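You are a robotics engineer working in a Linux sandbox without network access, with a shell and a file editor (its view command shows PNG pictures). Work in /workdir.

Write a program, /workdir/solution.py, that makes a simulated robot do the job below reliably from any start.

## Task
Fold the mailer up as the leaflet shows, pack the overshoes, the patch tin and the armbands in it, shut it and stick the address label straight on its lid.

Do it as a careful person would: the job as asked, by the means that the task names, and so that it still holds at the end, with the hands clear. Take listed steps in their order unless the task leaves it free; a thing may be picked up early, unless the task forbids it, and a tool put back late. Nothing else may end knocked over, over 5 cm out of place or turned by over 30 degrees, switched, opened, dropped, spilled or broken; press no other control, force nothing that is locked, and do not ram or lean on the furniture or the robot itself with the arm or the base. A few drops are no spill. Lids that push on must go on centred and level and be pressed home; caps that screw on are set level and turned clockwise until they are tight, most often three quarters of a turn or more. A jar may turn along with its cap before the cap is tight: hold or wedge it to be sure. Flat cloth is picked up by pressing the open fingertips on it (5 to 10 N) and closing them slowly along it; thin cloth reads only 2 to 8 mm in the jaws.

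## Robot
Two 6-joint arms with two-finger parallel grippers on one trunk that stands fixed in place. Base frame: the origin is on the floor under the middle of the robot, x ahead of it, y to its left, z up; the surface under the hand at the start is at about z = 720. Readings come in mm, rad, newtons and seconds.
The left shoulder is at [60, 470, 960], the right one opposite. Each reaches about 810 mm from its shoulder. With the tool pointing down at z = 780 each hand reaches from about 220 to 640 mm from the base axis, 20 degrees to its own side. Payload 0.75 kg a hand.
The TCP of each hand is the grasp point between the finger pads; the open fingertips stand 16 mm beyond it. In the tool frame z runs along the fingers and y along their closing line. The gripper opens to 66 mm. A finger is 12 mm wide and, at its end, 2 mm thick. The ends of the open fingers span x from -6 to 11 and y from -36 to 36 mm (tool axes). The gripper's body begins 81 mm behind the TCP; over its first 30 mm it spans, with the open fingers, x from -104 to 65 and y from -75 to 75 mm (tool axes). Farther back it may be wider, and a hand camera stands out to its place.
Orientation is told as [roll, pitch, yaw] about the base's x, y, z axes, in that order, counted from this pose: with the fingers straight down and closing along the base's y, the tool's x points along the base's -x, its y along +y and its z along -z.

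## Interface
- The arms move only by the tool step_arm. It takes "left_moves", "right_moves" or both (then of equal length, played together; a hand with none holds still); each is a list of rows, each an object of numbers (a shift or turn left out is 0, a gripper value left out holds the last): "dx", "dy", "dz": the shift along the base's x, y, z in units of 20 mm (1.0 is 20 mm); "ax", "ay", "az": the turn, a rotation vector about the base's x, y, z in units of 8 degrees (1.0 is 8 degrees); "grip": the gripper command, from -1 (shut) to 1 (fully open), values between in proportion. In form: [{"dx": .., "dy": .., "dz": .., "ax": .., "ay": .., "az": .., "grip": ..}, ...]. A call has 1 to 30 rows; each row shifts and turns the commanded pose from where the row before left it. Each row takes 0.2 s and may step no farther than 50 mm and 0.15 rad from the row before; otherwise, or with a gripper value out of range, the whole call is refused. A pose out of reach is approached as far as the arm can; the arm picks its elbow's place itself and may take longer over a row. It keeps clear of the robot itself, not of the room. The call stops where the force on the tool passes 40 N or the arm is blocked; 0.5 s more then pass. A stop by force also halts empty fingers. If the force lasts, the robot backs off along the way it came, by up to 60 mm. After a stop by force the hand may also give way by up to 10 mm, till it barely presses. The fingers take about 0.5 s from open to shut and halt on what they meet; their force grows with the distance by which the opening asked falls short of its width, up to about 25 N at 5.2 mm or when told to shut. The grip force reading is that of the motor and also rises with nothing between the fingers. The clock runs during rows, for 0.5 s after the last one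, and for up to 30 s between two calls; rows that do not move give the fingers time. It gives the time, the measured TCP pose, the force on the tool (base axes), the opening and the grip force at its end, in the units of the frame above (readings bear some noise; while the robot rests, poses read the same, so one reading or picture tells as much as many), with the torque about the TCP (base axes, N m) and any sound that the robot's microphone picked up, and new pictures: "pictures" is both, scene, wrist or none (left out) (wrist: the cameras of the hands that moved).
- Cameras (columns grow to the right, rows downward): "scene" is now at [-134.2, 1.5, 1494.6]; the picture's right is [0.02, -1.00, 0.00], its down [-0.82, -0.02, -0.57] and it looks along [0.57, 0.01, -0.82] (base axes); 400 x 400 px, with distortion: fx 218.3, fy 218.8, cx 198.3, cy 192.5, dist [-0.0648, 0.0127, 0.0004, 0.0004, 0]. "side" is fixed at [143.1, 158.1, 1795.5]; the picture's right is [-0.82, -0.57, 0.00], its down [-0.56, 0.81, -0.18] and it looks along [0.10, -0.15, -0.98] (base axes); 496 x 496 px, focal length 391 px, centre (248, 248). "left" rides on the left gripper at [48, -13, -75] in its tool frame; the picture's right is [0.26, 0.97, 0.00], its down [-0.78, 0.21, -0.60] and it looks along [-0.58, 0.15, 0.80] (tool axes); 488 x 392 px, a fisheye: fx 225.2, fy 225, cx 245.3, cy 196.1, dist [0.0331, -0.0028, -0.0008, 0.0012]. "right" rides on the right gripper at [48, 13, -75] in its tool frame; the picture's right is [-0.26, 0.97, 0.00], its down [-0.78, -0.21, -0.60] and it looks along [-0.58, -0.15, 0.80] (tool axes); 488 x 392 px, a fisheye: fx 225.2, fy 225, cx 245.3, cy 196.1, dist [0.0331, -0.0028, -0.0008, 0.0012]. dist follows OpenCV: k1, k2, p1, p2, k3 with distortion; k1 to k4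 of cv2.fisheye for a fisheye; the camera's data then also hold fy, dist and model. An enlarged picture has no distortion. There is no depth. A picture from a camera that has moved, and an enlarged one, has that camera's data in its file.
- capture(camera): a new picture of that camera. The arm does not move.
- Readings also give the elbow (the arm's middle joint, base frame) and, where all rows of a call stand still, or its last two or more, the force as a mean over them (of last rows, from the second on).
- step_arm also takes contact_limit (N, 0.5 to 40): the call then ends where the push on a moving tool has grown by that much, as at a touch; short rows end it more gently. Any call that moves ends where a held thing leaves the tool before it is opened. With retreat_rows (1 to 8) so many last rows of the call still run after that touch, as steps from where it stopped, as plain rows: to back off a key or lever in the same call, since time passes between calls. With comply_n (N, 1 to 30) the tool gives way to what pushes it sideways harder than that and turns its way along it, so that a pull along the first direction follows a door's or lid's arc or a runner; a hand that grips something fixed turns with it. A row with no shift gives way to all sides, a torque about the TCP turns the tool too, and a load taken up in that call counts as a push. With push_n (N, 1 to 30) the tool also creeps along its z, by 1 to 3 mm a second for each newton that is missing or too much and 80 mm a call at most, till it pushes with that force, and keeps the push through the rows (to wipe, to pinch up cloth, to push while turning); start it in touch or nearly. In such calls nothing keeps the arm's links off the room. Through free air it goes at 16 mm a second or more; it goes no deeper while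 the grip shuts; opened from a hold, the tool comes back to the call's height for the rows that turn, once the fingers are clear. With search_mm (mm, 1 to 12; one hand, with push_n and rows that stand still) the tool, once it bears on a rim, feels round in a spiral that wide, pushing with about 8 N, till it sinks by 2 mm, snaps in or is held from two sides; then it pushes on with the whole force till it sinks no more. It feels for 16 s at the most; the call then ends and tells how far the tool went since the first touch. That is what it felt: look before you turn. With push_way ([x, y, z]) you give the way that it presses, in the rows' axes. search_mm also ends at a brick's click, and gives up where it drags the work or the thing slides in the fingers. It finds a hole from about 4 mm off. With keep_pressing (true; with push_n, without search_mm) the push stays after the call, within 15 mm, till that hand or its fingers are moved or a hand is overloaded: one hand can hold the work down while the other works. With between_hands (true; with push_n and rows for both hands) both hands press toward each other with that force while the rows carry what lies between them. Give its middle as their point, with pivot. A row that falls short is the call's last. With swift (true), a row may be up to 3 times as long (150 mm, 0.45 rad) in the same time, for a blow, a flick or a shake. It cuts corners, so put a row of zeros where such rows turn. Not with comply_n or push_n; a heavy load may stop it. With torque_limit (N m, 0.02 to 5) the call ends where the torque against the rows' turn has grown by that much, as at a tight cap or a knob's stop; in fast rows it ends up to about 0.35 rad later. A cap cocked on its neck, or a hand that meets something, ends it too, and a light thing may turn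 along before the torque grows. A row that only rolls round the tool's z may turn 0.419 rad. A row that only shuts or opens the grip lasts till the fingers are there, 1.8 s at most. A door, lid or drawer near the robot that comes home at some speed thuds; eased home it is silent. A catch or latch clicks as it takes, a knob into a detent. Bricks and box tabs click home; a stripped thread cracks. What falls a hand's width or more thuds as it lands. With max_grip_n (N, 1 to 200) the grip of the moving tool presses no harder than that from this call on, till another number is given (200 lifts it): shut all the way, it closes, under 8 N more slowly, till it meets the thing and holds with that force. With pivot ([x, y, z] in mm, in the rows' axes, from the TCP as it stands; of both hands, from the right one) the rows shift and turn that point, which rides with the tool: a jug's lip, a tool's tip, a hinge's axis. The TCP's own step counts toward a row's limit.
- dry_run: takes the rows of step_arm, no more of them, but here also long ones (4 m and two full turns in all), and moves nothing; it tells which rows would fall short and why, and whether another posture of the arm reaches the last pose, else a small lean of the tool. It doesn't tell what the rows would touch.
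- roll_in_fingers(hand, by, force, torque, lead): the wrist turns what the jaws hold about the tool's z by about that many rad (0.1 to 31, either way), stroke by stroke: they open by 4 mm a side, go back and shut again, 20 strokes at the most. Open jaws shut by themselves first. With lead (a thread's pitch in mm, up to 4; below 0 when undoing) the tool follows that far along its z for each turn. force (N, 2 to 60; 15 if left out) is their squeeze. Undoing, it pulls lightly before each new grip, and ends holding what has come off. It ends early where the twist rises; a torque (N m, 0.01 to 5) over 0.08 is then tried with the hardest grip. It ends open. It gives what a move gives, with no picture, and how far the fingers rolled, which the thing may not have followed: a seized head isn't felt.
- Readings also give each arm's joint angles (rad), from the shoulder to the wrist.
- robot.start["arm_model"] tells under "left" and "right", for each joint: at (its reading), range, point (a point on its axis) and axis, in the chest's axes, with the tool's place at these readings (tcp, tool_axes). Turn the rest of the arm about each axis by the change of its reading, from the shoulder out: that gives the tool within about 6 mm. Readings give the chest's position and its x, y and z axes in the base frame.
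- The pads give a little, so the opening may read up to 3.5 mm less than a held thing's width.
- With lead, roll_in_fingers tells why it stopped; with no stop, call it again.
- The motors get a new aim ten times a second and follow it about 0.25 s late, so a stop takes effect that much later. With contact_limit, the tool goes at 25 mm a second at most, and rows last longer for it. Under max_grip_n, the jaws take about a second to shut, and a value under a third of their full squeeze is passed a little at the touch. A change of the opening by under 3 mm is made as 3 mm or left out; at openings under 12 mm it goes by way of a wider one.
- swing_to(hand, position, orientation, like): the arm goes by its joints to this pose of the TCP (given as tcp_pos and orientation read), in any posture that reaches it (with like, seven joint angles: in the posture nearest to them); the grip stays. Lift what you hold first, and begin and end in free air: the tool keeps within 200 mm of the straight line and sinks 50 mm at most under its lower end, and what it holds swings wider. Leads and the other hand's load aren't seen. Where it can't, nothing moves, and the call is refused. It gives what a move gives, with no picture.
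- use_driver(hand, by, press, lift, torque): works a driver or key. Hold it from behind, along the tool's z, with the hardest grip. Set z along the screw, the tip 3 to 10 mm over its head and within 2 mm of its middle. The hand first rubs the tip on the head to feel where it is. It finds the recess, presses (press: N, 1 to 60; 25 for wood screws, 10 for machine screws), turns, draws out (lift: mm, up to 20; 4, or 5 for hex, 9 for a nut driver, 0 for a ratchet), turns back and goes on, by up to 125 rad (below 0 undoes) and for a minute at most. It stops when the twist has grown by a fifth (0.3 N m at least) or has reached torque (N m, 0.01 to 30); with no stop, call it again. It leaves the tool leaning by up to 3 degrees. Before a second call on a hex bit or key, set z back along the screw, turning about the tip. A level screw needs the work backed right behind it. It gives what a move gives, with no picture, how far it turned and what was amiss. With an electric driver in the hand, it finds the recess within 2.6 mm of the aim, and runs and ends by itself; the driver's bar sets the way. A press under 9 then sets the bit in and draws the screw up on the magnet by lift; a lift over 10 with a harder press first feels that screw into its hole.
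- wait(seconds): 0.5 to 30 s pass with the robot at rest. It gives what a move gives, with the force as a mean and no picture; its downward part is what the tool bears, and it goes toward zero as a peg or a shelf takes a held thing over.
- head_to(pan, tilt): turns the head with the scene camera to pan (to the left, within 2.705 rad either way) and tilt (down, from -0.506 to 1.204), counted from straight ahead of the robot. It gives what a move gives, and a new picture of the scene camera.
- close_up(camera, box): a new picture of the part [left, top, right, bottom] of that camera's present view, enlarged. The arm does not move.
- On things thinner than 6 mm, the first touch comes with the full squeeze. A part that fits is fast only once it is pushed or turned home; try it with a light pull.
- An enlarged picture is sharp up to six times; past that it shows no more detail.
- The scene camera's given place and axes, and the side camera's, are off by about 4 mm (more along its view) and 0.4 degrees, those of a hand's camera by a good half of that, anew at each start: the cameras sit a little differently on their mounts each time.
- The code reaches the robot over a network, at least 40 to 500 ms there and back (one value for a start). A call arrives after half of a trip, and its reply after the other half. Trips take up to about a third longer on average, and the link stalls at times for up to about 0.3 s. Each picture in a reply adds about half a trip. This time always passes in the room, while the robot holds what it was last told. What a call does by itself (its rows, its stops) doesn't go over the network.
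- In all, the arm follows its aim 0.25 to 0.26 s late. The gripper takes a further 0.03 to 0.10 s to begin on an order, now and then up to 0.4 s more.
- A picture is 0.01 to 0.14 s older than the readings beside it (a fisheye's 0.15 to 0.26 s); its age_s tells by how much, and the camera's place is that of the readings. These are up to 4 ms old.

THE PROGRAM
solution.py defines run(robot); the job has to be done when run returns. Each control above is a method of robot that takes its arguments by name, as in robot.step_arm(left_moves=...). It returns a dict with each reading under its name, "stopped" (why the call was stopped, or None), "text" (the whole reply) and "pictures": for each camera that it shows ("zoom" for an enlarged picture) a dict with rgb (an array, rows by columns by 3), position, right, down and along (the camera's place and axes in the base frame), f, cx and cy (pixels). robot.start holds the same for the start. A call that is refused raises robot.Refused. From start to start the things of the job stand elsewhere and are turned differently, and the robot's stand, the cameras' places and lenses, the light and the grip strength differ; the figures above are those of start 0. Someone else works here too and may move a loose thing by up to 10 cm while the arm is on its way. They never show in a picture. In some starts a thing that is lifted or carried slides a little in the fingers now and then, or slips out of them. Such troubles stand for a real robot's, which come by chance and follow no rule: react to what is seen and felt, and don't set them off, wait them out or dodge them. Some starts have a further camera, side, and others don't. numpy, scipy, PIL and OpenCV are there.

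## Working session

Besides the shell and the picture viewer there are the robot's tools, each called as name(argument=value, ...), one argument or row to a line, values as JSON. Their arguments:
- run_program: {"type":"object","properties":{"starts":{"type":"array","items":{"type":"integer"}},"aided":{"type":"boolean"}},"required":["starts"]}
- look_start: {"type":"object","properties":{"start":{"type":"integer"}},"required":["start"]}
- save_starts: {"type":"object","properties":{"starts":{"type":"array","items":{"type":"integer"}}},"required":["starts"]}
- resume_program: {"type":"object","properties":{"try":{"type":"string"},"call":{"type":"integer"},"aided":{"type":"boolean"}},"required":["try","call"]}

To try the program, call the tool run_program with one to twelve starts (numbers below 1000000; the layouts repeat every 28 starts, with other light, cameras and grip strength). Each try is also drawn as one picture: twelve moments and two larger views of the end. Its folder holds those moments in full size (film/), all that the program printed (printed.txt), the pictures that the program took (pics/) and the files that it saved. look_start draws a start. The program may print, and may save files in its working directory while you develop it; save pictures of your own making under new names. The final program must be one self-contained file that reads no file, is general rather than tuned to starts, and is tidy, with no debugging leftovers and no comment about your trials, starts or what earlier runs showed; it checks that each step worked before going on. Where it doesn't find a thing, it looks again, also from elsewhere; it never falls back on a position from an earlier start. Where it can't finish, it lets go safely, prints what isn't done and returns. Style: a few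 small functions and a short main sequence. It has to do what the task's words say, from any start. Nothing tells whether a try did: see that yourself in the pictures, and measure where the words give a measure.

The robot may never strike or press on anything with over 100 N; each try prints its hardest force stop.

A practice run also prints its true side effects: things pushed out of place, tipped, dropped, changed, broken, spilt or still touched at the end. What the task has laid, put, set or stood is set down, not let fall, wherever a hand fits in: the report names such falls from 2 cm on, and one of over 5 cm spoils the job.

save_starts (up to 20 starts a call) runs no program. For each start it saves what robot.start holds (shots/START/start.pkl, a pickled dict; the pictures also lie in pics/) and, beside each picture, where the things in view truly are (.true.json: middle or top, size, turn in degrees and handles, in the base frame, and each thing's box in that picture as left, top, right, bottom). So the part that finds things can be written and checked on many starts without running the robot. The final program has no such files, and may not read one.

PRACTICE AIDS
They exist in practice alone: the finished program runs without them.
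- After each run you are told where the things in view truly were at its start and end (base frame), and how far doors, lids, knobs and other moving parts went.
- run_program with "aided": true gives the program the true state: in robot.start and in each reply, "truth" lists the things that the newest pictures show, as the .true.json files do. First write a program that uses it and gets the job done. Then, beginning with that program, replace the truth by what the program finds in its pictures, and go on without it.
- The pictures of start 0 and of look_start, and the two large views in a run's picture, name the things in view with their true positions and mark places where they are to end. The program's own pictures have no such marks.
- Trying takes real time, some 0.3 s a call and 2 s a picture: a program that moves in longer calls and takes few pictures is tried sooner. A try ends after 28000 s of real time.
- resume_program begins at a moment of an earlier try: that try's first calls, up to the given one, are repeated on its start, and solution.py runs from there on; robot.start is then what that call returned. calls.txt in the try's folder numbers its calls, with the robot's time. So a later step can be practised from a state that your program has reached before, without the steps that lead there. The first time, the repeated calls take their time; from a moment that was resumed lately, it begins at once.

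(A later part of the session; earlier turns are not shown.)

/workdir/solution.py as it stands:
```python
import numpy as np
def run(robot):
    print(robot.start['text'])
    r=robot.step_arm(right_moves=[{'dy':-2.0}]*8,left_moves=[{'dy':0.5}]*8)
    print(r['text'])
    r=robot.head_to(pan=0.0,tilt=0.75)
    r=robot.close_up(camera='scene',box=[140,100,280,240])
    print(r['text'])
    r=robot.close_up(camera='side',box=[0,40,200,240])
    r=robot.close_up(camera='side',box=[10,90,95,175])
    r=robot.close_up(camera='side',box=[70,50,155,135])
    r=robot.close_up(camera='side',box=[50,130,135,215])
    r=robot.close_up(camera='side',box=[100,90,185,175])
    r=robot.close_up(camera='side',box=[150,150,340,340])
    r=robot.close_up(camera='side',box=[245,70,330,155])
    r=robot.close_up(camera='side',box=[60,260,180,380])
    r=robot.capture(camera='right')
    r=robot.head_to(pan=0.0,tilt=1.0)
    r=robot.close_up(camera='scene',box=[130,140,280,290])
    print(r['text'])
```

run_program(
  starts=[0],
)

```text
start 0: the program ran to its end; ended at 8 s after 14 calls; force stops 0; side effects: none; picture: runs/003_start0/film.png
truly, at the start (base frame, mm): mailer middle [258.0, 2.0, 721.0], turned -108.0 degrees; overshoes middle [443.0, 278.0, 737.0], turned -86.0 degrees; mailer inside top [262.0, 0.0, 723.0], turned -108.0 degrees; patch tin middle [421.0, 376.0, 737.0], turned -170.0 degrees; armbands middle [418.0, 454.0, 737.0], turned -165.0 degrees; address label middle [341.0, -360.0, 795.0], turned -108.0 degrees; small order board middle [428.0, 362.0, 724.0], turned -170.0 degrees; mailer back wall middle [339.0, -25.0, 721.0], turned to -0.0 degrees (shut 90.0, open 0.0); mailer right back ear middle [303.0, -133.0, 721.0],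 turned to 0.0 degrees (shut 90.0, open 0.0); mailer right outer wall middle [219.0, -117.0, 721.0], turned to -0.0 degrees (shut 90.0, open 0.0); mailer right wall top middle [208.0, -150.0, 721.0], turned to 0.0 degrees (shut 90.0, open 0.0); mailer lid middle [419.0, -51.0, 721.0], turned to -0.0 degrees (shut 90.0, open 0.0); mailer front wall middle [177.0, 28.0, 721.0], turned to -0.0 degrees (shut 90.0, open 0.0); mailer right lid wing middle [387.0, -151.0, 721.0], turned to 0.0 degrees (shut 90.0, open 0.0); mailer right front ear middle [143.0, -80.0, 721.0], turned to -0.0 degrees (shut 90.0, open 0.0); mailer left back ear middle [373.0, 84.0, 721.0], turned to 0.0 degrees (shut 90.0, open 0.0)
truly, at the end (base frame, mm): mailer middle [258.0, 2.0, 721.0], turned -108.0 degrees; overshoes middle [443.0, 278.0, 737.0], turned -86.0 degrees; mailer inside top [262.0, 0.0, 723.0], turned -108.0 degrees; patch tin middle [421.0, 376.0, 737.0], turned -170.0 degrees; armbands middle [418.0, 454.0, 737.0], turned -165.0 degrees; address label middle [341.0, -360.0, 795.0], turned -108.0 degrees; label feeder middle [382.0, -373.0, 757.0], turned -108.0 degrees; small order board middle [428.0, 362.0, 724.0], turned -170.0 degrees; mailer right inner wall middle [198.0, -183.0, 721.0], turned to 0.0 degrees (shut 90.0, open 0.0); mailer right wall top middle [208.0, -150.0, 721.0], turned to 0.0 degrees (shut 90.0, open 0.0); mailer right back ear middle [303.0, -133.0, 721.0], turned to 0.0 degrees (shut 90.0, open 0.0); mailer right lid wing middle [387.0, -151.0, 721.0], turned to 0.0 degrees (shut 90.0, open 0.0); mailer left inner wall middle [318.0, 186.0, 721.0], turned to 0.0 degrees (shut 90.0, open 0.0); mailer right outer wall middle [219.0, -117.0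, 721.0], turned to -0.0 degrees (shut 90.0, open 0.0); mailer left wall top middle [308.0, 154.0, 721.0], turned to 0.0 degrees (shut 90.0, open 0.0); mailer right front ear middle [143.0, -80.0, 721.0], turned to -0.0 degrees (shut 90.0, open 0.0)
truly, parts that move: mailer back wall turns from 90 (shut) to 0 (open) degrees: -0 at the start, -0 to -0 on the way, -0 at the end; mailer right back ear turns from 90 (shut) to 0 (open) degrees: 0 at the start, 0 to 0 on the way, 0 at the end; mailer right outer wall turns from 90 (shut) to 0 (open) degrees: -0 at the start, -0 to -0 on the way, -0 at the end; mailer right wall top turns from 90 (shut) to 0 (open) degrees: 0 at the start, 0 to 0 on the way, 0 at the end; mailer lid turns from 90 (shut) to 0 (open) degrees: -0 at the start, -0 to -0 on the way, -0 at the end; mailer front wall turns from 90 (shut) to 0 (open) degrees: -0 at the start, -0 to -0 on the way, -0 at the end; mailer right lid wing turns from 90 (shut) to 0 (open) degrees: 0 at the start, 0 to 0 on the way, 0 at the end; mailer right front ear turns from 90 (shut) to 0 (open) degrees: -0 at the start, -0 to -0 on the way, -0 at the end
time_s: 0.0
left_tcp_pos: [397.3, 368.8, 1001.9]
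left_orientation: [0.005, 0.009, 0.0]
left_force: [-1.0, 0.4, -0.5]
left_ft_torque: [-0.01, -0.05, 0.02]
left_opening: 66.0
left_finger_force: 0.1
left_joint angles: [0.293, 0.002, 0.0, 1.765, -0.002, 1.388, 0.291]
left_elbow: [117.0, 453.0, 1259.9]
right_tcp_pos: [286.7, -43.1, 1018.5]
right_orientation: [-0.013, 0.005, 0.0]
right_force: [-0.1, -0.3, -0.7]
right_ft_torque: [-0.01, -0.04, 0.0]
right_opening: 66.0
right_finger_force: 0.1
right_joint angles: [1.082, 0.459, 0.0, 1.059, 0.0, 1.637, 1.082]
right_elbow: [148.0, -305.0, 1203.1]
chest position: [0.1, -0.0, 960.0]
chest axes: [[1.0, 0.0004, 0.0], [-0.0004, 1.0, 0.0], [0.0, 0.0, 1.0]]
head pan, tilt: [0.021, 0.96]
time_s: 2.2
left_tcp_pos: [399.3, 447.3, 996.9]
left_orientation: [0.0, 0.026, 0.0]
left_force: [16.2, -0.5, 3.8]
left_ft_torque: [0.17, 0.41, 0.01]
left_opening: 66.0
left_finger_force: 0.1
left_joint angles: [0.066, -0.023, 0.0, 1.812, 0.002, 1.381, 0.065]
left_elbow: [112.9, 467.0, 1260.8]
right_tcp_pos: [288.7, -360.1, 1024.2]
right_orientation: [0.0, 0.008, 0.0]
right_force: [9.9, 4.9, 3.7]
right_ft_torque: [0.13, -0.38, -0.01]
right_opening: 66.0
right_finger_force: 0.0
right_joint angles: [0.445, -0.333, 0.0, 2.035, 0.003, 1.449, 0.443]
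right_elbow: [22.1, -488.1, 1263.0]
left joints allow a turn about the tool's z of: [2.967, -2.967]
right joints allow a turn about the tool's z of: [2.618, -3.491]
chest position: [0.1, -0.0, 960.0]
chest axes: [[1.0, 0.0, 0.0], [0.0, 1.0, 0.0], [0.0, 0.0, 1.0]]
head pan, tilt: [0.021, 0.96]
2.80 times; it has an f, cx and cy of its own
2.62 times; it has an f, cx and cy of its own
```

```bash
cd /workdir; ls -R runs | head -80; cat runs/003_start0/calls.txt; python3 -c "
from PIL import Image
import glob
for f in sorted(glob.glob('runs/003_start0/pics/*.png')): print(f, Image.open(f).size)"
```

```text
runs:
003_start0

runs/003_start0:
calls.txt
film
film.png
pics
printed.txt
solution.py

runs/003_start0/film:
00_0s.png
01_0s.png
02_4s.png
03_4s.png
04_4s.png
05_4s.png
06_7s.png
07_7s.png
08_7s.png
09_7s.png
10_8s.png
11_8s.png

runs/003_start0/pics:
000_left.json
000_left.png
000_right.json
000_right.png
000_scene.json
000_scene.png
000_side.json
000_side.png
002_scene.json
002_scene.png
003_zoom.json
003_zoom.png
004_zoom.json
004_zoom.png
005_zoom.json
005_zoom.png
006_zoom.json
006_zoom.png
007_zoom.json
007_zoom.png
008_zoom.json
008_zoom.png
009_zoom.json
009_zoom.png
010_zoom.json
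010_zoom.png
011_zoom.json
011_zoom.png
012_right.json
012_right.png
013_scene.json
013_scene.png
014_zoom.json
014_zoom.png
1 2.2 s step_arm
2 3.5 s head_to
3 3.7 s close_up
4 4.0 s close_up
5 4.2 s close_up
6 4.5 s close_up
7 4.7 s close_up
8 5.0 s close_up
9 5.2 s close_up
10 5.4 s close_up
11 5.6 s close_up
12 5.9 s capture
13 7.3 s head_to
14 7.5 s close_up
runs/003_start0/pics/000_left.png (488, 392)
runs/003_start0/pics/000_right.png (488, 392)
runs/003_start0/pics/000_scene.png (400, 400)
runs/003_start0/pics/000_side.png (496, 496)
runs/003_start0/pics/002_scene.png (400, 400)
runs/003_start0/pics/003_zoom.png (400, 400)
runs/003_start0/pics/004_zoom.png (496, 496)
runs/003_start0/pics/005_zoom.png (496, 496)
runs/003_start0/pics/006_zoom.png (496, 496)
runs/003_start0/pics/007_zoom.png (496, 496)
runs/003_start0/pics/008_zoom.png (496, 496)
runs/003_start0/pics/009_zoom.png (496, 496)
runs/003_start0/pics/010_zoom.png (496, 496)
runs/003_start0/pics/011_zoom.png (496, 496)
runs/003_start0/pics/012_right.png (488, 392)
runs/003_start0/pics/013_scene.png (400, 400)
runs/003_start0/pics/014_zoom.png (400, 400)
```

View /workdir/runs/003_start0/film.png

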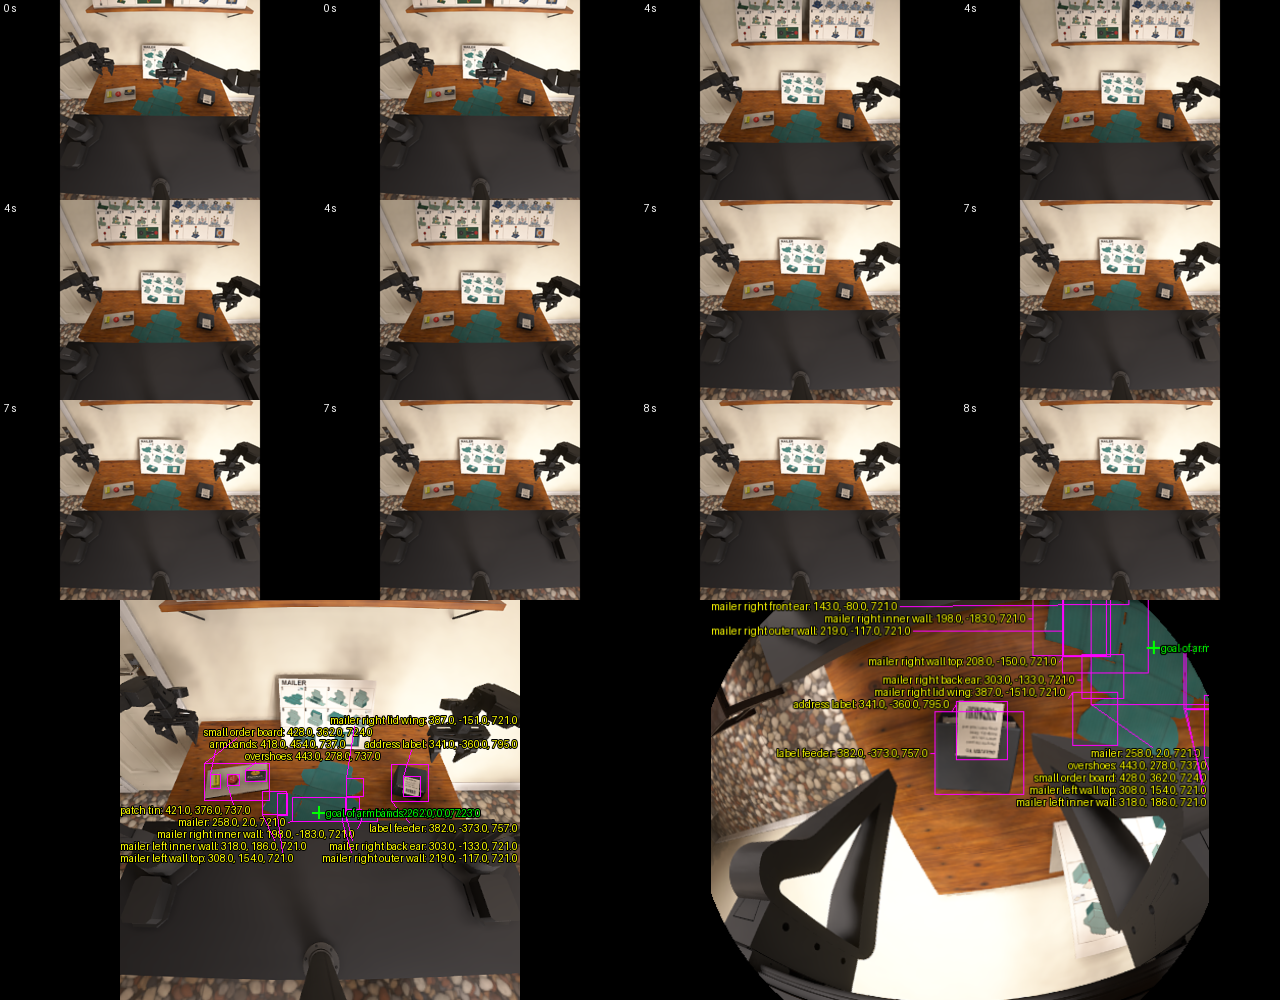

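```bash
cd /workdir; cat > tools/mont.py <<'E'
import sys
from PIL import Image, ImageDraw
def mont(files,out,cols=3,size=None,label=True):
    ims=[Image.open(f).convert('RGB') for f in files]
    if size: ims=[i.resize((size,int(size*i.height/i.width)),Image.LANCZOS) for i in ims]
    w=max(i.width for i in ims); h=max(i.height for i in ims)
    rows=(len(ims)+cols-1)//cols
    M=Image.new('RGB',(w*cols,h*rows))
    for k,i in enumerate(ims):
        if label: ImageDraw.Draw(i).text((3,3),files[k].split('/')[-1][:-4],fill=(255,255,0))
        M.paste(i,((k%cols)*w,(k//cols)*h))
    M.save(out)
if __name__=='__main__':
    mont(sys.argv[4:],sys.argv[1],int(sys.argv[2]),int(sys.argv[3]) or None)
E
P=runs/003_start0/pics
python3 tools/mont.py /tmp/a.png 2 700 $P/005_zoom.png $P/006_zoom.png $P/007_zoom.png $P/008_zoom.png
python3 tools/mont.py /tmp/b.png 3 600 $P/003_zoom.png $P/004_zoom.png $P/009_zoom.png $P/010_zoom.png $P/011_zoom.png $P/014_zoom.png
```

```text
(no output)
```

View /tmp/a.png

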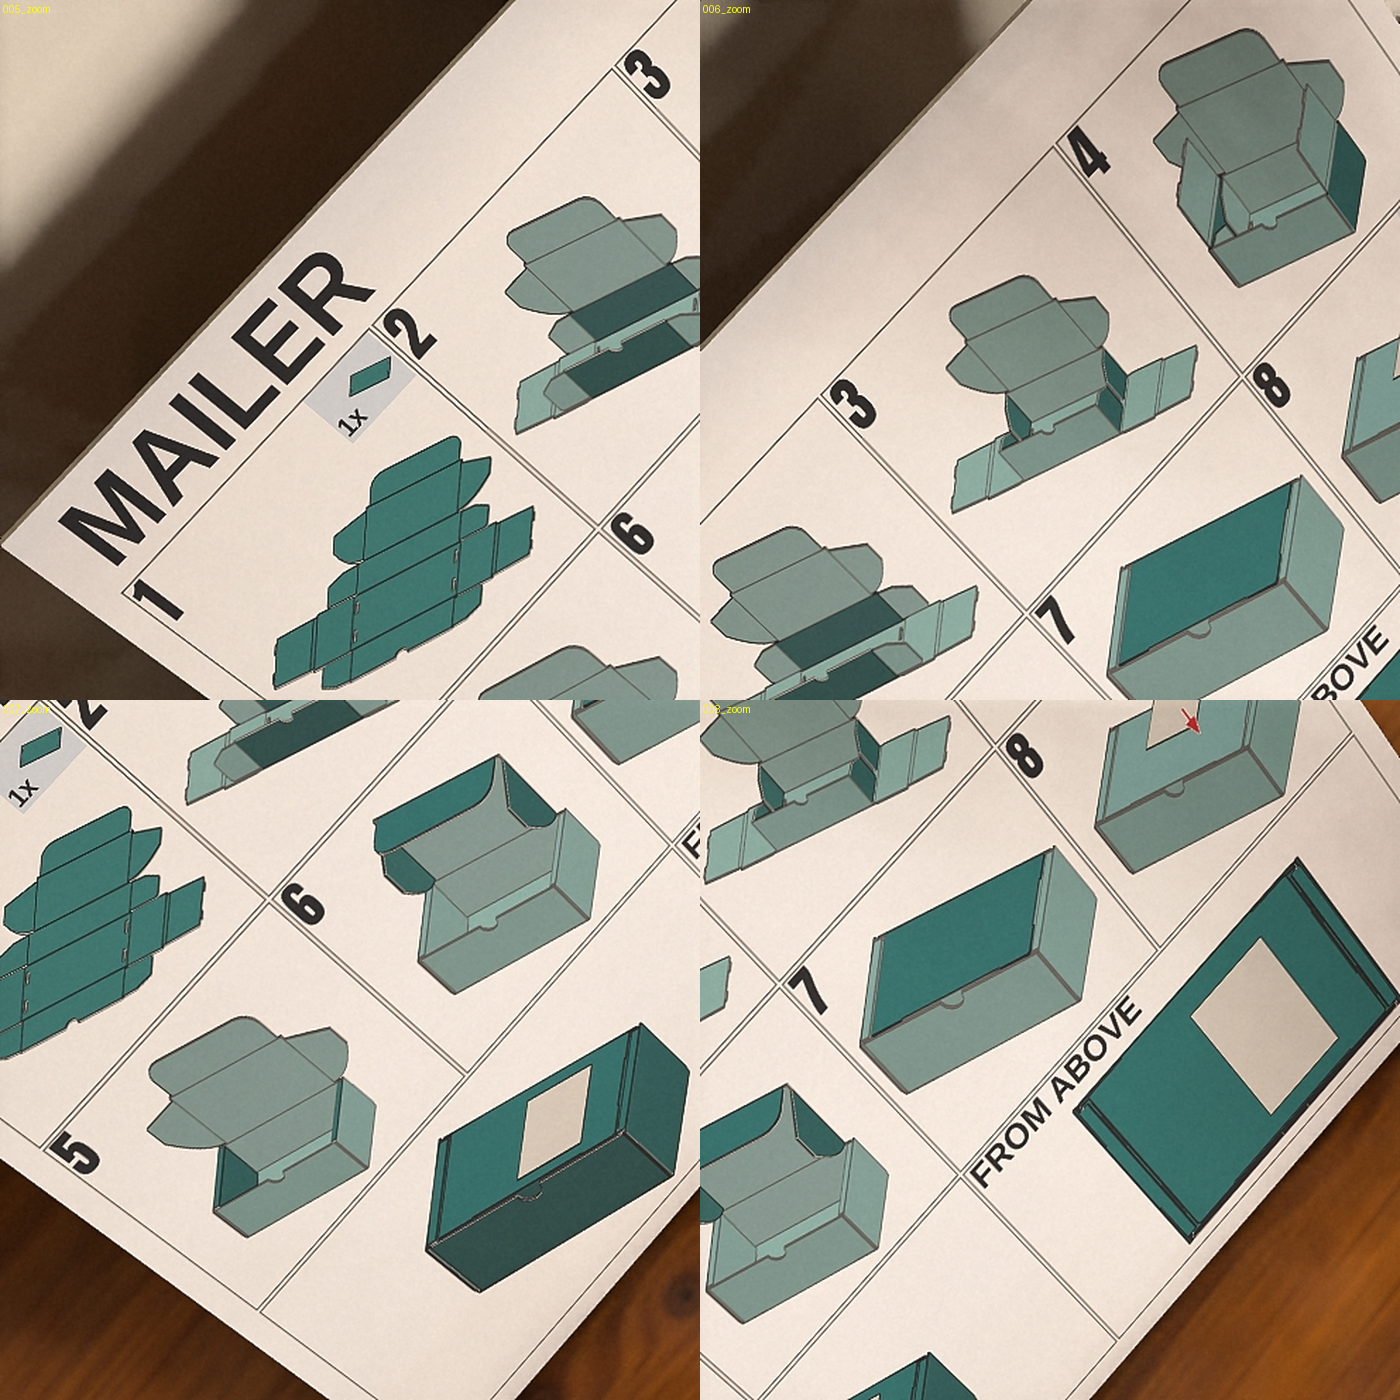

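View /tmp/b.png

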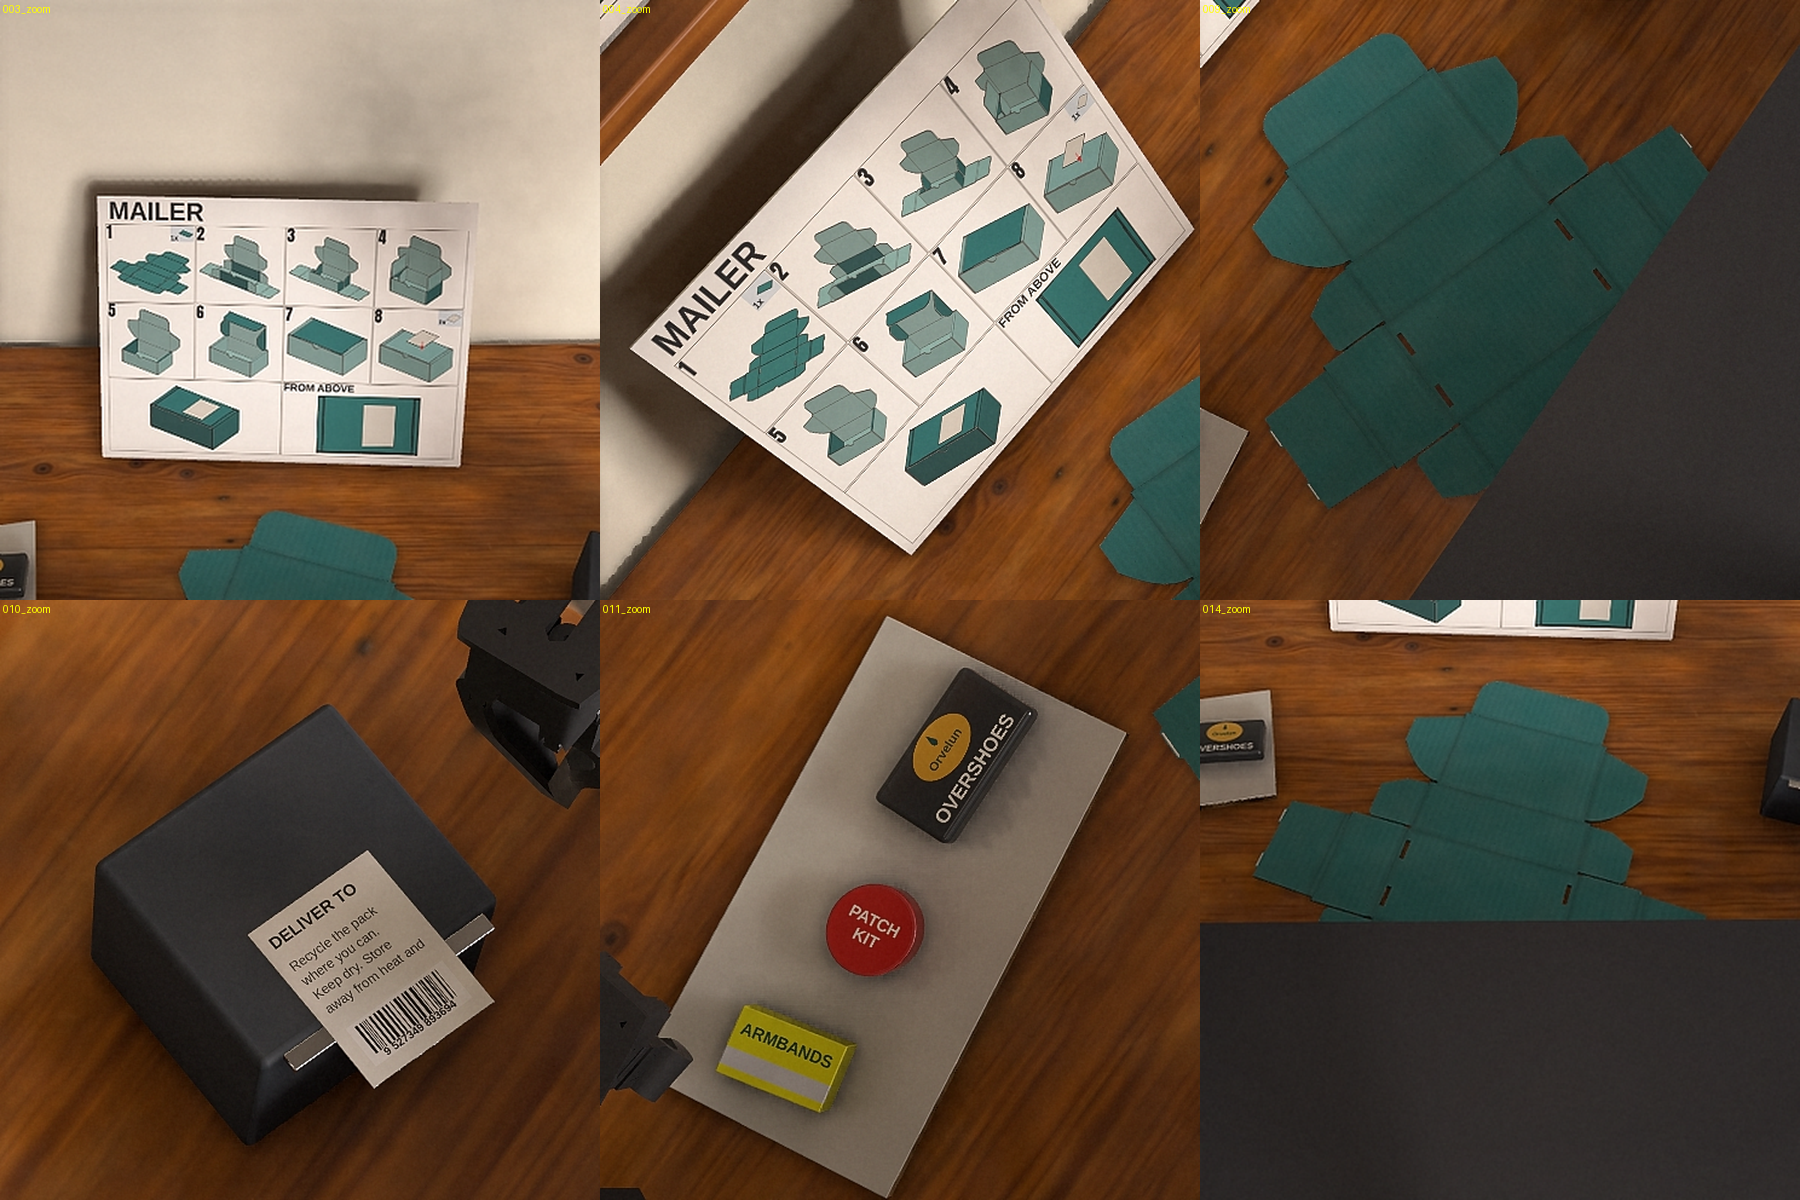

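```bash
cd /workdir; python3 - <<'E'
from PIL import Image, ImageDraw
import pickle
M=Image.new('RGB',(7*280,4*280))
for s in range(28):
    st=pickle.load(open(f'shots/{s}/start.pkl','rb'))
    im=Image.fromarray(st['pictures']['scene']['rgb']).resize((280,280),Image.LANCZOS)
    ImageDraw.Draw(im).text((3,3),str(s),fill=(255,0,0))
    M.paste(im,((s%7)*280,(s//7)*280))
M.save('/tmp/a.png')
for s in range(40):
    st=pickle.load(open(f'shots/{s}/start.pkl','rb'))
    p=st['pictures']
    print(s,p['scene']['position'],p['scene']['f'],p['scene']['rgb'].shape,'side',p['side']['position'],p['left']['f'],p['right']['f'],st['chest position'])
E
```

```text
0 [-134.2    1.5 1494.6] 218.3 (400, 400, 3) side [ 143.1  158.1 1795.5] 225.2 225.2 [0.1, -0.0, 960.0]
1 [-142.1    9.3 1485.8] 200.9 (400, 400, 3) side [ 187.8  294.6 1780. ] 225.2 225.2 [0.2, 0.1, 960.1]
2 [-1.3100e+02  1.4000e+00  1.4986e+03] 201.9 (400, 400, 3) side [ 113.2  205.9 1800.8] 225.2 225.2 [0.1, 0.1, 960.1]
3 [-133.6   -6.3 1495.7] 207.0 (400, 400, 3) side [ 120.5  -22.9 1788.5] 225.2 225.2 [-0.1, 0.0, 960.0]
4 [-142.5    8.9 1486.3] 169.8 (400, 400, 3) side [ 134.2  209.1 1814.1] 225.2 225.2 [0.0, -0.2, 960.1]
5 [-131.3   12.4 1499.6] 227.7 (400, 400, 3) side [ 434.1  115.9 1779.9] 225.2 225.2 [-0.1, 0.2, 959.9]
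6 [-151.4   13.4 1479.6] 174.5 (400, 400, 3) side [ -66.7  282.1 2139.9] 225.2 225.2 [-0.0, 0.0, 959.9]
7 [-129.    10.5 1502.6] 197.8 (400, 400, 3) side [ 152.4   28.2 1767.1] 225.2 225.2 [-0.2, -0.2, 960.1]
8 [-135.5    4.8 1493.2] 171.3 (400, 400, 3) side [ 457.9   13.3 1828.5] 225.2 225.2 [-0.0, -0.1, 960.2]
9 [-147.    11.2 1482.7] 219.3 (400, 400, 3) side [ 149.7  254.9 1781.3] 225.2 225.2 [-0.1, 0.0, 960.2]
10 [-142.1   -4.1 1486.3] 195.0 (400, 400, 3) side [ 151.3  180.9 1808.3] 225.2 225.2 [0.1, 0.0, 960.1]
11 [-148.6   -2.2 1480.6] 204.1 (400, 400, 3) side [ 171.2  -21.8 1799.1] 225.2 225.2 [-0.0, -0.0, 960.0]
12 [-142.5    6.8 1486.1] 200.9 (400, 400, 3) side [ 167.7   14.8 1789.4] 225.2 225.2 [-0.0, 0.0, 960.2]
13 [-136.8   -3.2 1491.7] 191.4 (400, 400, 3) side [  97.5  100.5 1782.2] 225.2 225.2 [0.1, -0.1, 960.1]
14 [-130.1    3.2 1499.9] 212.8 (400, 400, 3) side [ 421.7  125.5 1849.3] 225.2 225.2 [-0.1, -0.1, 960.0]
15 [-150.6   -2.5 1479.1] 187.6 (400, 400, 3) side [  81.3 -131.8 1827.7] 225.2 225.2 [-0.0, 0.0, 959.9]
16 [-1.4720e+02 -4.0000e-01  1.4817e+03] 212.0 (400, 400, 3) side [  28.7  180.2 1766.5] 225.2 225.2 [0.1, -0.0, 959.9]
17 [-147.9    7.9 1481.6] 184.1 (400, 400, 3) side [ 110.7   -6.2 1793.4] 225.2 225.2 [-0.2, -0.1, 960.1]
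18 [-126.2   14.3 1507.9] 173.5 (400, 400, 3) side [ -63.9  282.6 2060.9] 225.2 225.2 [0.0, 0.0, 959.9]
19 [-130.4    8.5 1500.1] 231.3 (400, 400, 3) side [  -4.3   90.3 2134.5] 225.2 225.2 [0.1, -0.2, 960.1]
20 [-143.2   -3.5 1483.7] 202.7 (400, 400, 3) side [  59.4  383.  2086.2] 225.2 225.2 [-0.1, 0.1, 960.0]
21 [-140.9   -2.6 1487.3] 224.5 (400, 400, 3) side [  55.2  322.8 2083.7] 225.2 225.2 [0.0, -0.2, 960.0]
22 [-134.    10.7 1495.8] 219.6 (400, 400, 3) side [ 124.8  326.2 1710.4] 225.2 225.2 [0.1, -0.0, 960.1]
23 [-152.4   15.1 1479.2] 175.6 (400, 400, 3) side [ 104.2   22.9 1801.6] 225.2 225.2 [0.0, -0.1, 960.0]
24 [-127.7    6.  1503.8] 209.5 (400, 400, 3) side [ 132.5  259.5 1745.5] 225.2 225.2 [-0.1, 0.1, 960.0]
25 [-151.     6.1 1479. ] 188.4 (400, 400, 3) side [ 152.3  -48.4 1805.8] 225.2 225.2 [-0.1, 0.0, 960.1]
26 [-140.1    3.7 1488.2] 225.0 (400, 400, 3) side [ 187.3   99.5 1804.4] 225.2 225.2 [0.1, -0.1, 959.9]
27 [-130.3   17.7 1502.6] 220.4 (400, 400, 3) side [  61.4  -13.4 1766.9] 225.2 225.2 [-0.1, -0.0, 960.0]
28 [-1.2910e+02  6.0000e-01  1.5012e+03] 220.9 (400, 400, 3) side [  19.9   55.7 1771.1] 225.2 225.2 [0.1, -0.0, 960.0]
29 [-136.3   15.9 1494.3] 177.1 (400, 400, 3) side [ 182.6  168.3 1791. ] 225.2 225.2 [-0.1, 0.0, 960.0]
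30 [-1.280e+02  1.300e+00  1.503e+03] 195.2 (400, 400, 3) side [ 217.5  155.8 1828.7] 225.2 225.2 [-0.2, -0.0, 960.1]
31 [-131.6   -5.3 1498.2] 195.6 (400, 400, 3) side [ 167.9  -94.4 1796.2] 225.2 225.2 [0.0, 0.1, 960.0]
32 [-138.2   14.8 1491.7] 188.5 (400, 400, 3) side [ 168.1  -11.1 1823.5] 225.2 225.2 [-0.1, 0.1, 959.9]
33 [-136.6   13.9 1493.3] 224.0 (400, 400, 3) side [ 184.2  140.  1774.2] 225.2 225.2 [0.0, -0.2, 959.9]
34 [-145.5   12.4 1484.2] 215.6 (400, 400, 3) side [ 181.9  270.4 1845.3] 225.2 225.2 [0.0, 0.2, 959.9]
35 [-128.4   11.7 1503.7] 223.6 (400, 400, 3) side [ 122.6  -51.6 1742.8] 225.2 225.2 [0.0, -0.0, 960.0]
36 [-131.1    5.6 1498.9] 195.7 (400, 400, 3) side [ 124.4   26.4 1804.1] 225.2 225.2 [-0.4, -0.0, 960.0]
37 [-142.6    6.3 1486. ] 191.9 (400, 400, 3) side [  53.4  188.1 1762.2] 225.2 225.2 [-0.0, 0.1, 960.1]
38 [-1.2980e+02 -1.5000e+00  1.5003e+03] 214.1 (400, 400, 3) side [ 131.6  -40.5 1814.9] 225.2 225.2 [0.1, -0.2, 959.9]
39 [-137.6    4.6 1491. ] 219.6 (400, 400, 3) side [  58.2 -131.4 1759.2] 225.2 225.2 [0.0, 0.1, 959.9]
```

View /tmp/a.png

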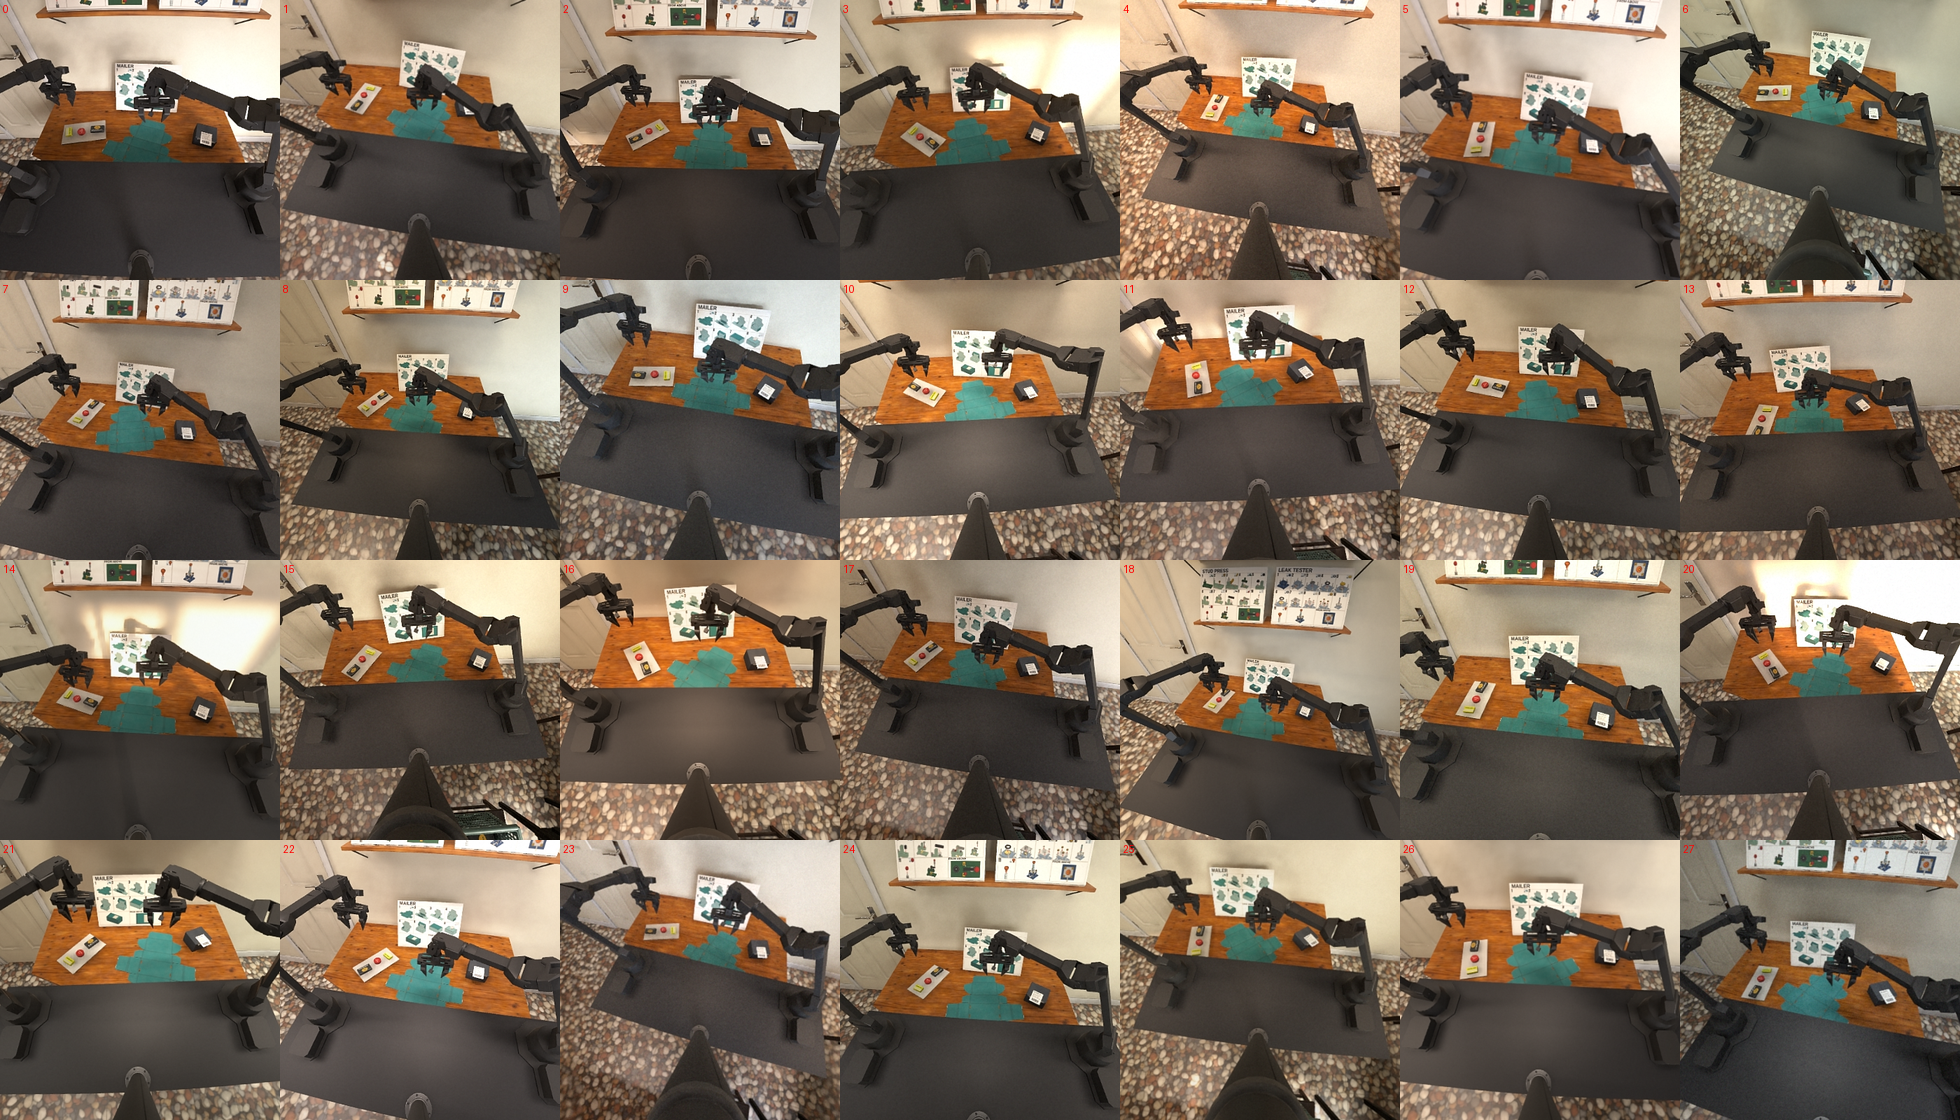

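```bash
cd /workdir
cat > tools/lib0.py <<'E'
import numpy as np, pickle, time
from scipy.spatial.transform import Rotation as Rot
R0=np.diag([-1.,1,-1])
def ori2R(o): return Rot.from_euler('xyz',o).as_matrix()@R0
def R2ori(R): return Rot.from_matrix(R@R0).as_euler('xyz')
def eul(r,p,y): return ori2R(np.radians([r,p,y]))
np.set_printoptions(precision=1,suppress=True,linewidth=200)
LOG=[]
class Rig:
    def __init__(s,robot):
        s.r=robot; s.last=robot.start
        s.cmd={h:s.read(h) for h in('left','right')}
        s.grip={'left':1.,'right':1.}
    def read(s,h): return np.array(s.last[h+'_tcp_pos']),ori2R(s.last[h+'_orientation'])
    def call(s,name,**kw):
        t=time.time()
        r=getattr(s.r,name)(**kw)
        if 'left_tcp_pos' in r: s.last=r
        LOG.append((name,kw,{k:v for k,v in r.items()},time.time()-t))
        return r
    def move(s,step=25,turn=0.12,n=None,**kw):
        goals={h:kw.pop(h) for h in('left','right') if h in kw}
        N=n or 1
        D={}
        for h,g in goals.items():
            p,R=s.cmd[h]
            d=np.array(g[0],float)-p; w=Rot.from_matrix(g[1]@R.T).as_rotvec()
            D[h]=d,w
            N=max(N,int(np.ceil(np.linalg.norm(d)/step)),int(np.ceil(np.linalg.norm(w)/turn)))
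            if len(g)>2: s.grip[h]=g[2]
        done=0
        while done<N:
            k=min(30,N-done); done+=k
            a={h+'_moves':[dict(zip(('dx','dy','dz','ax','ay','az','grip'),map(float,np.r_[d/N/20,np.degrees(w)/N/8,s.grip[h]])))]*k for h,(d,w) in D.items()}
            r=s.call('step_arm',**a,**kw)
            if r['stopped']: print('STOPPED',r['stopped']); break
        for h,g in goals.items():
            s.cmd[h]=np.array(g[0],float),g[1]
            p,R=s.read(h)
            print(h,'goal',s.cmd[h][0],'err',p-s.cmd[h][0],'rot err',np.degrees(Rot.from_matrix(R@g[1].T).as_rotvec()),'F',r[h+'_force'])
        return r
    def zoom(s,cam,pic,p,half):
        d=np.array(p)-pic['position']; z=d@pic['along']
        u=pic['cx']+pic['f']*(d@pic['right'])/z; v=pic['cy']+pic['f']*(d@pic['down'])/z
        w=pic['f']*half/z
        return s.call('close_up',camera=cam,box=[int(u-w),int(v-w),int(u+w),int(v+w)])
def save(): pickle.dump(LOG,open('log.pkl','wb'))
E
cat tools/lib0.py - > solution.py <<'E'
def run(robot):
    g=Rig(robot)
    try:
        sc=g.call('head_to',pan=0.0,tilt=0.7)['pictures']['scene']
        side=robot.start['pictures']['side']
        g.move(left=([350,450,1050],eul(0,0,0)))
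        # right hand pointing to the left, level: seen from above by the side camera
        for R,gr in [(eul(90,0,0),1),(eul(90,0,0),-1),(eul(90,0,0)@Rot.from_euler('z',90,degrees=True).as_matrix(),-1),(eul(90,0,0)@Rot.from_euler('z',90,degrees=True).as_matrix(),1),(eul(90,0,0)@Rot.from_euler('z',-90,degrees=True).as_matrix(),0)]:
            p=np.array([250,100,1150.])
            r=g.move(right=(p,R,gr),pictures='wrist')
            r=g.call('wait',seconds=1); print(r['text'])
            g.zoom('side',side,p+[0,-100,0],170)
            g.zoom('side',side,p+[0,-35,0],70)
            g.zoom('scene',sc,p+[0,-100,0],170)
        for k in range(3):
            g.move(right=([300,-100,900],eul(0,0,0),1))
            g.move(right=([400,-200,950],eul(0,0,0),1))
    finally:
        save()
E
```

```text
(no output)
```

run_program(
  starts=[0],
)

```text
start 0: the program ran to its end; ended at 45 s after 33 calls; force stops 0; side effects: none; picture: runs/004_start0/film.png
truly, at the start (base frame, mm): mailer middle [258.0, 2.0, 721.0], turned -108.0 degrees; overshoes middle [443.0, 278.0, 737.0], turned -86.0 degrees; mailer inside top [262.0, 0.0, 723.0], turned -108.0 degrees; patch tin middle [421.0, 376.0, 737.0], turned -170.0 degrees; armbands middle [418.0, 454.0, 737.0], turned -165.0 degrees; address label middle [341.0, -360.0, 795.0], turned -108.0 degrees; small order board middle [428.0, 362.0, 724.0], turned -170.0 degrees; mailer back wall middle [339.0, -25.0, 721.0], turned to -0.0 degrees (shut 90.0, open 0.0); mailer right back ear middle [303.0, -133.0, 721.0], turned to 0.0 degrees (shut 90.0, open 0.0); mailer right outer wall middle [219.0, -117.0, 721.0], turned to -0.0 degrees (shut 90.0, open 0.0); mailer right wall top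 middle [208.0, -150.0, 721.0], turned to 0.0 degrees (shut 90.0, open 0.0); mailer lid middle [419.0, -51.0, 721.0], turned to -0.0 degrees (shut 90.0, open 0.0); mailer front wall middle [177.0, 28.0, 721.0], turned to -0.0 degrees (shut 90.0, open 0.0); mailer right lid wing middle [387.0, -151.0, 721.0], turned to 0.0 degrees (shut 90.0, open 0.0); mailer right front ear middle [143.0, -80.0, 721.0], turned to -0.0 degrees (shut 90.0, open 0.0); mailer left back ear middle [373.0, 84.0, 721.0], turned to 0.0 degrees (shut 90.0, open 0.0)
truly, at the end (base frame, mm): mailer middle [258.0, 2.0, 721.0], turned -108.0 degrees; overshoes middle [443.0, 278.0, 737.0], turned -86.0 degrees; mailer inside top [262.0, 0.0, 723.0], turned -108.0 degrees; patch tin middle [421.0, 376.0, 737.0], turned -170.0 degrees; armbands middle [418.0, 454.0, 737.0], turned -165.0 degrees; address label middle [341.0, -360.0, 795.0], turned -108.0 degrees; mailer right lid wing middle [387.0, -151.0, 721.0], turned to 0.0 degrees (shut 90.0, open 0.0); label feeder middle [382.0, -373.0, 757.0], turned -108.0 degrees; mailer right back ear middle [303.0, -133.0, 721.0], turned to 0.0 degrees (shut 90.0, open 0.0); mailer lid middle [419.0, -51.0, 721.0], turned to -0.0 degrees (shut 90.0, open 0.0); mailer tuck flap middle [495.0, -76.0, 721.0], turned to -0.0 degrees (shut 90.0, open 0.0); mailer back wall middle [339.0, -25.0, 721.0], turned to -0.0 degrees (shut 90.0, open 0.0); mailer right wall top middle [208.0, -150.0, 721.0], turned to 0.0 degrees (shut 90.0, open 0.0); mailer right outer wall middle [219.0, -117.0, 721.0], turned to -0.0 degrees (shut 90.0, open 0.0); mailer right inner wall middle [198.0, -183.0, 721.0], turned to 0.0 degrees (shut 90.0, open 0.0); mailer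 left lid wing middle [452.0, 49.0, 721.0], turned to 0.0 degrees (shut 90.0, open 0.0)
truly, parts that move: mailer back wall turns from 90 (shut) to 0 (open) degrees: -0 at the start, -0 to -0 on the way, -0 at the end; mailer right back ear turns from 90 (shut) to 0 (open) degrees: 0 at the start, 0 to 0 on the way, 0 at the end; mailer right outer wall turns from 90 (shut) to 0 (open) degrees: -0 at the start, -0 to -0 on the way, -0 at the end; mailer right wall top turns from 90 (shut) to 0 (open) degrees: 0 at the start, 0 to 0 on the way, 0 at the end; mailer lid turns from 90 (shut) to 0 (open) degrees: -0 at the start, -0 to -0 on the way, -0 at the end; mailer front wall turns from 90 (shut) to 0 (open) degrees: -0 at the start, -0 to -0 on the way, -0 at the end; mailer right lid wing turns from 90 (shut) to 0 (open) degrees: 0 at the start, 0 to 0 on the way, 0 at the end; mailer right front ear turns from 90 (shut) to 0 (open) degrees: -0 at the start, -0 to -0 on the way, -0 at the end
60.0]
chest axes: [[1.0, 0.0, 0.0], [0.0, 1.0, 0.0], [0.0, 0.0, 1.0]]
head pan, tilt: [0.002, 0.702]
right goal [ 250.  100. 1150.] err [ 0.9  0.1 -4.1] rot err [-2.2  0.2 -1. ] F [-2.1, -3.3, -1.0]
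time_s: 22.6
left_tcp_pos: [352.0, 448.2, 1047.9]
left_orientation: [-0.004, 0.011, -0.002]
left_force: [6.4, -0.2, -0.2]
left_mean force: [5.82, -0.29, -0.07]
left_ft_torque: [-0.03, -0.04, 0.02]
left_opening: 66.0
left_finger_force: 0.1
left_joint angles: [0.072, -0.211, 0.0, 1.843, 0.003, 1.52, 0.07]
left_elbow: [55.1, 469.8, 1266.0]
right_tcp_pos: [251.0, 100.2, 1146.2]
right_orientation: [-0.077, 1.534, -1.665]
right_force: [-1.5, -3.6, 0.0]
right_mean force: [-1.47, -3.59, -0.3]
right_ft_torque: [-0.11, -0.09, -0.02]
right_opening: 65.9
right_finger_force: 0.0
right_joint angles: [1.103, 0.234, 0.0, 1.621, 2.035, 0.508, 1.035]
right_elbow: [117.9, -356.0, 1237.9]
chest position: [0.1, -0.0, 960.0]
chest axes: [[1.0, 0.0, 0.0], [0.0, 1.0, 0.0], [0.0, 0.0, 1.0]]
head pan, tilt: [0.002, 0.702]
right goal [ 250.  100. 1150.] err [-1.  -0.3 -0.9] rot err [-0.5  0.7  1.2] F [-7.4, -12.4, -2.2]
time_s: 31.1
left_tcp_pos: [351.8, 448.2, 1048.4]
left_orientation: [-0.004, 0.009, -0.002]
left_force: [3.7, -0.2, -0.5]
left_mean force: [4.63, -0.13, -0.14]
left_ft_torque: [-0.01, -0.01, -0.03]
left_opening: 66.0
left_finger_force: 0.0
left_joint angles: [0.072, -0.213, 0.0, 1.843, 0.003, 1.52, 0.07]
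left_elbow: [55.1, 469.8, 1266.0]
right_tcp_pos: [249.0, 99.9, 1149.4]
right_orientation: [0.553, -1.56, 1.042]
right_force: [-6.4, -12.8, -3.0]
right_mean force: [-6.71, -13.2, -2.93]
right_ft_torque: [0.17, 0.05, 0.15]
right_opening: 32.9
right_finger_force: 0.0
right_joint angles: [1.089, 0.244, 0.0, 1.614, 2.028, 0.571, -2.1]
right_elbow: [120.1, -354.9, 1236.9]
chest position: [0.1, -0.0, 960.0]
chest axes: [[1.0, 0.0, 0.0], [0.0, 1.0, 0.0], [0.0, 0.0, 1.0]]
head pan, tilt: [0.002, 0.702]
right goal [ 300. -100.  900.] err [-3.7 -3.7  6.5] rot err [ 0.6 -0.4  0.5] F [-9.0, -13.0, -1.9]
right goal [ 400. -200.  950.] err [ -2.3  -2.5 -11.5] rot err [-0.7  1.5  0.1] F [-1.8, -1.0, -9.0]
right goal [ 300. -100.  900.] err [-0.3 -2.   9.9] rot err [ 0.9 -0.3  0. ] F [1.8, 2.9, 5.8]
right goal [ 400. -200.  950.] err [ -2.5  -3.2 -12.5] rot err [-0.7  1.5  0.1] F [-1.4, -1.0, -9.1]
right goal [ 300. -100.  900.] err [-0.2 -2.7  8.1] rot err [ 0.9 -0.3  0. ] F [2.6, 3.5, 4.9]
right goal [ 400. -200.  950.] err [-0.5 -3.3 -9.5] rot err [-0.7  1.5  0.1] F [-2.3, -0.8, -8.5]
```

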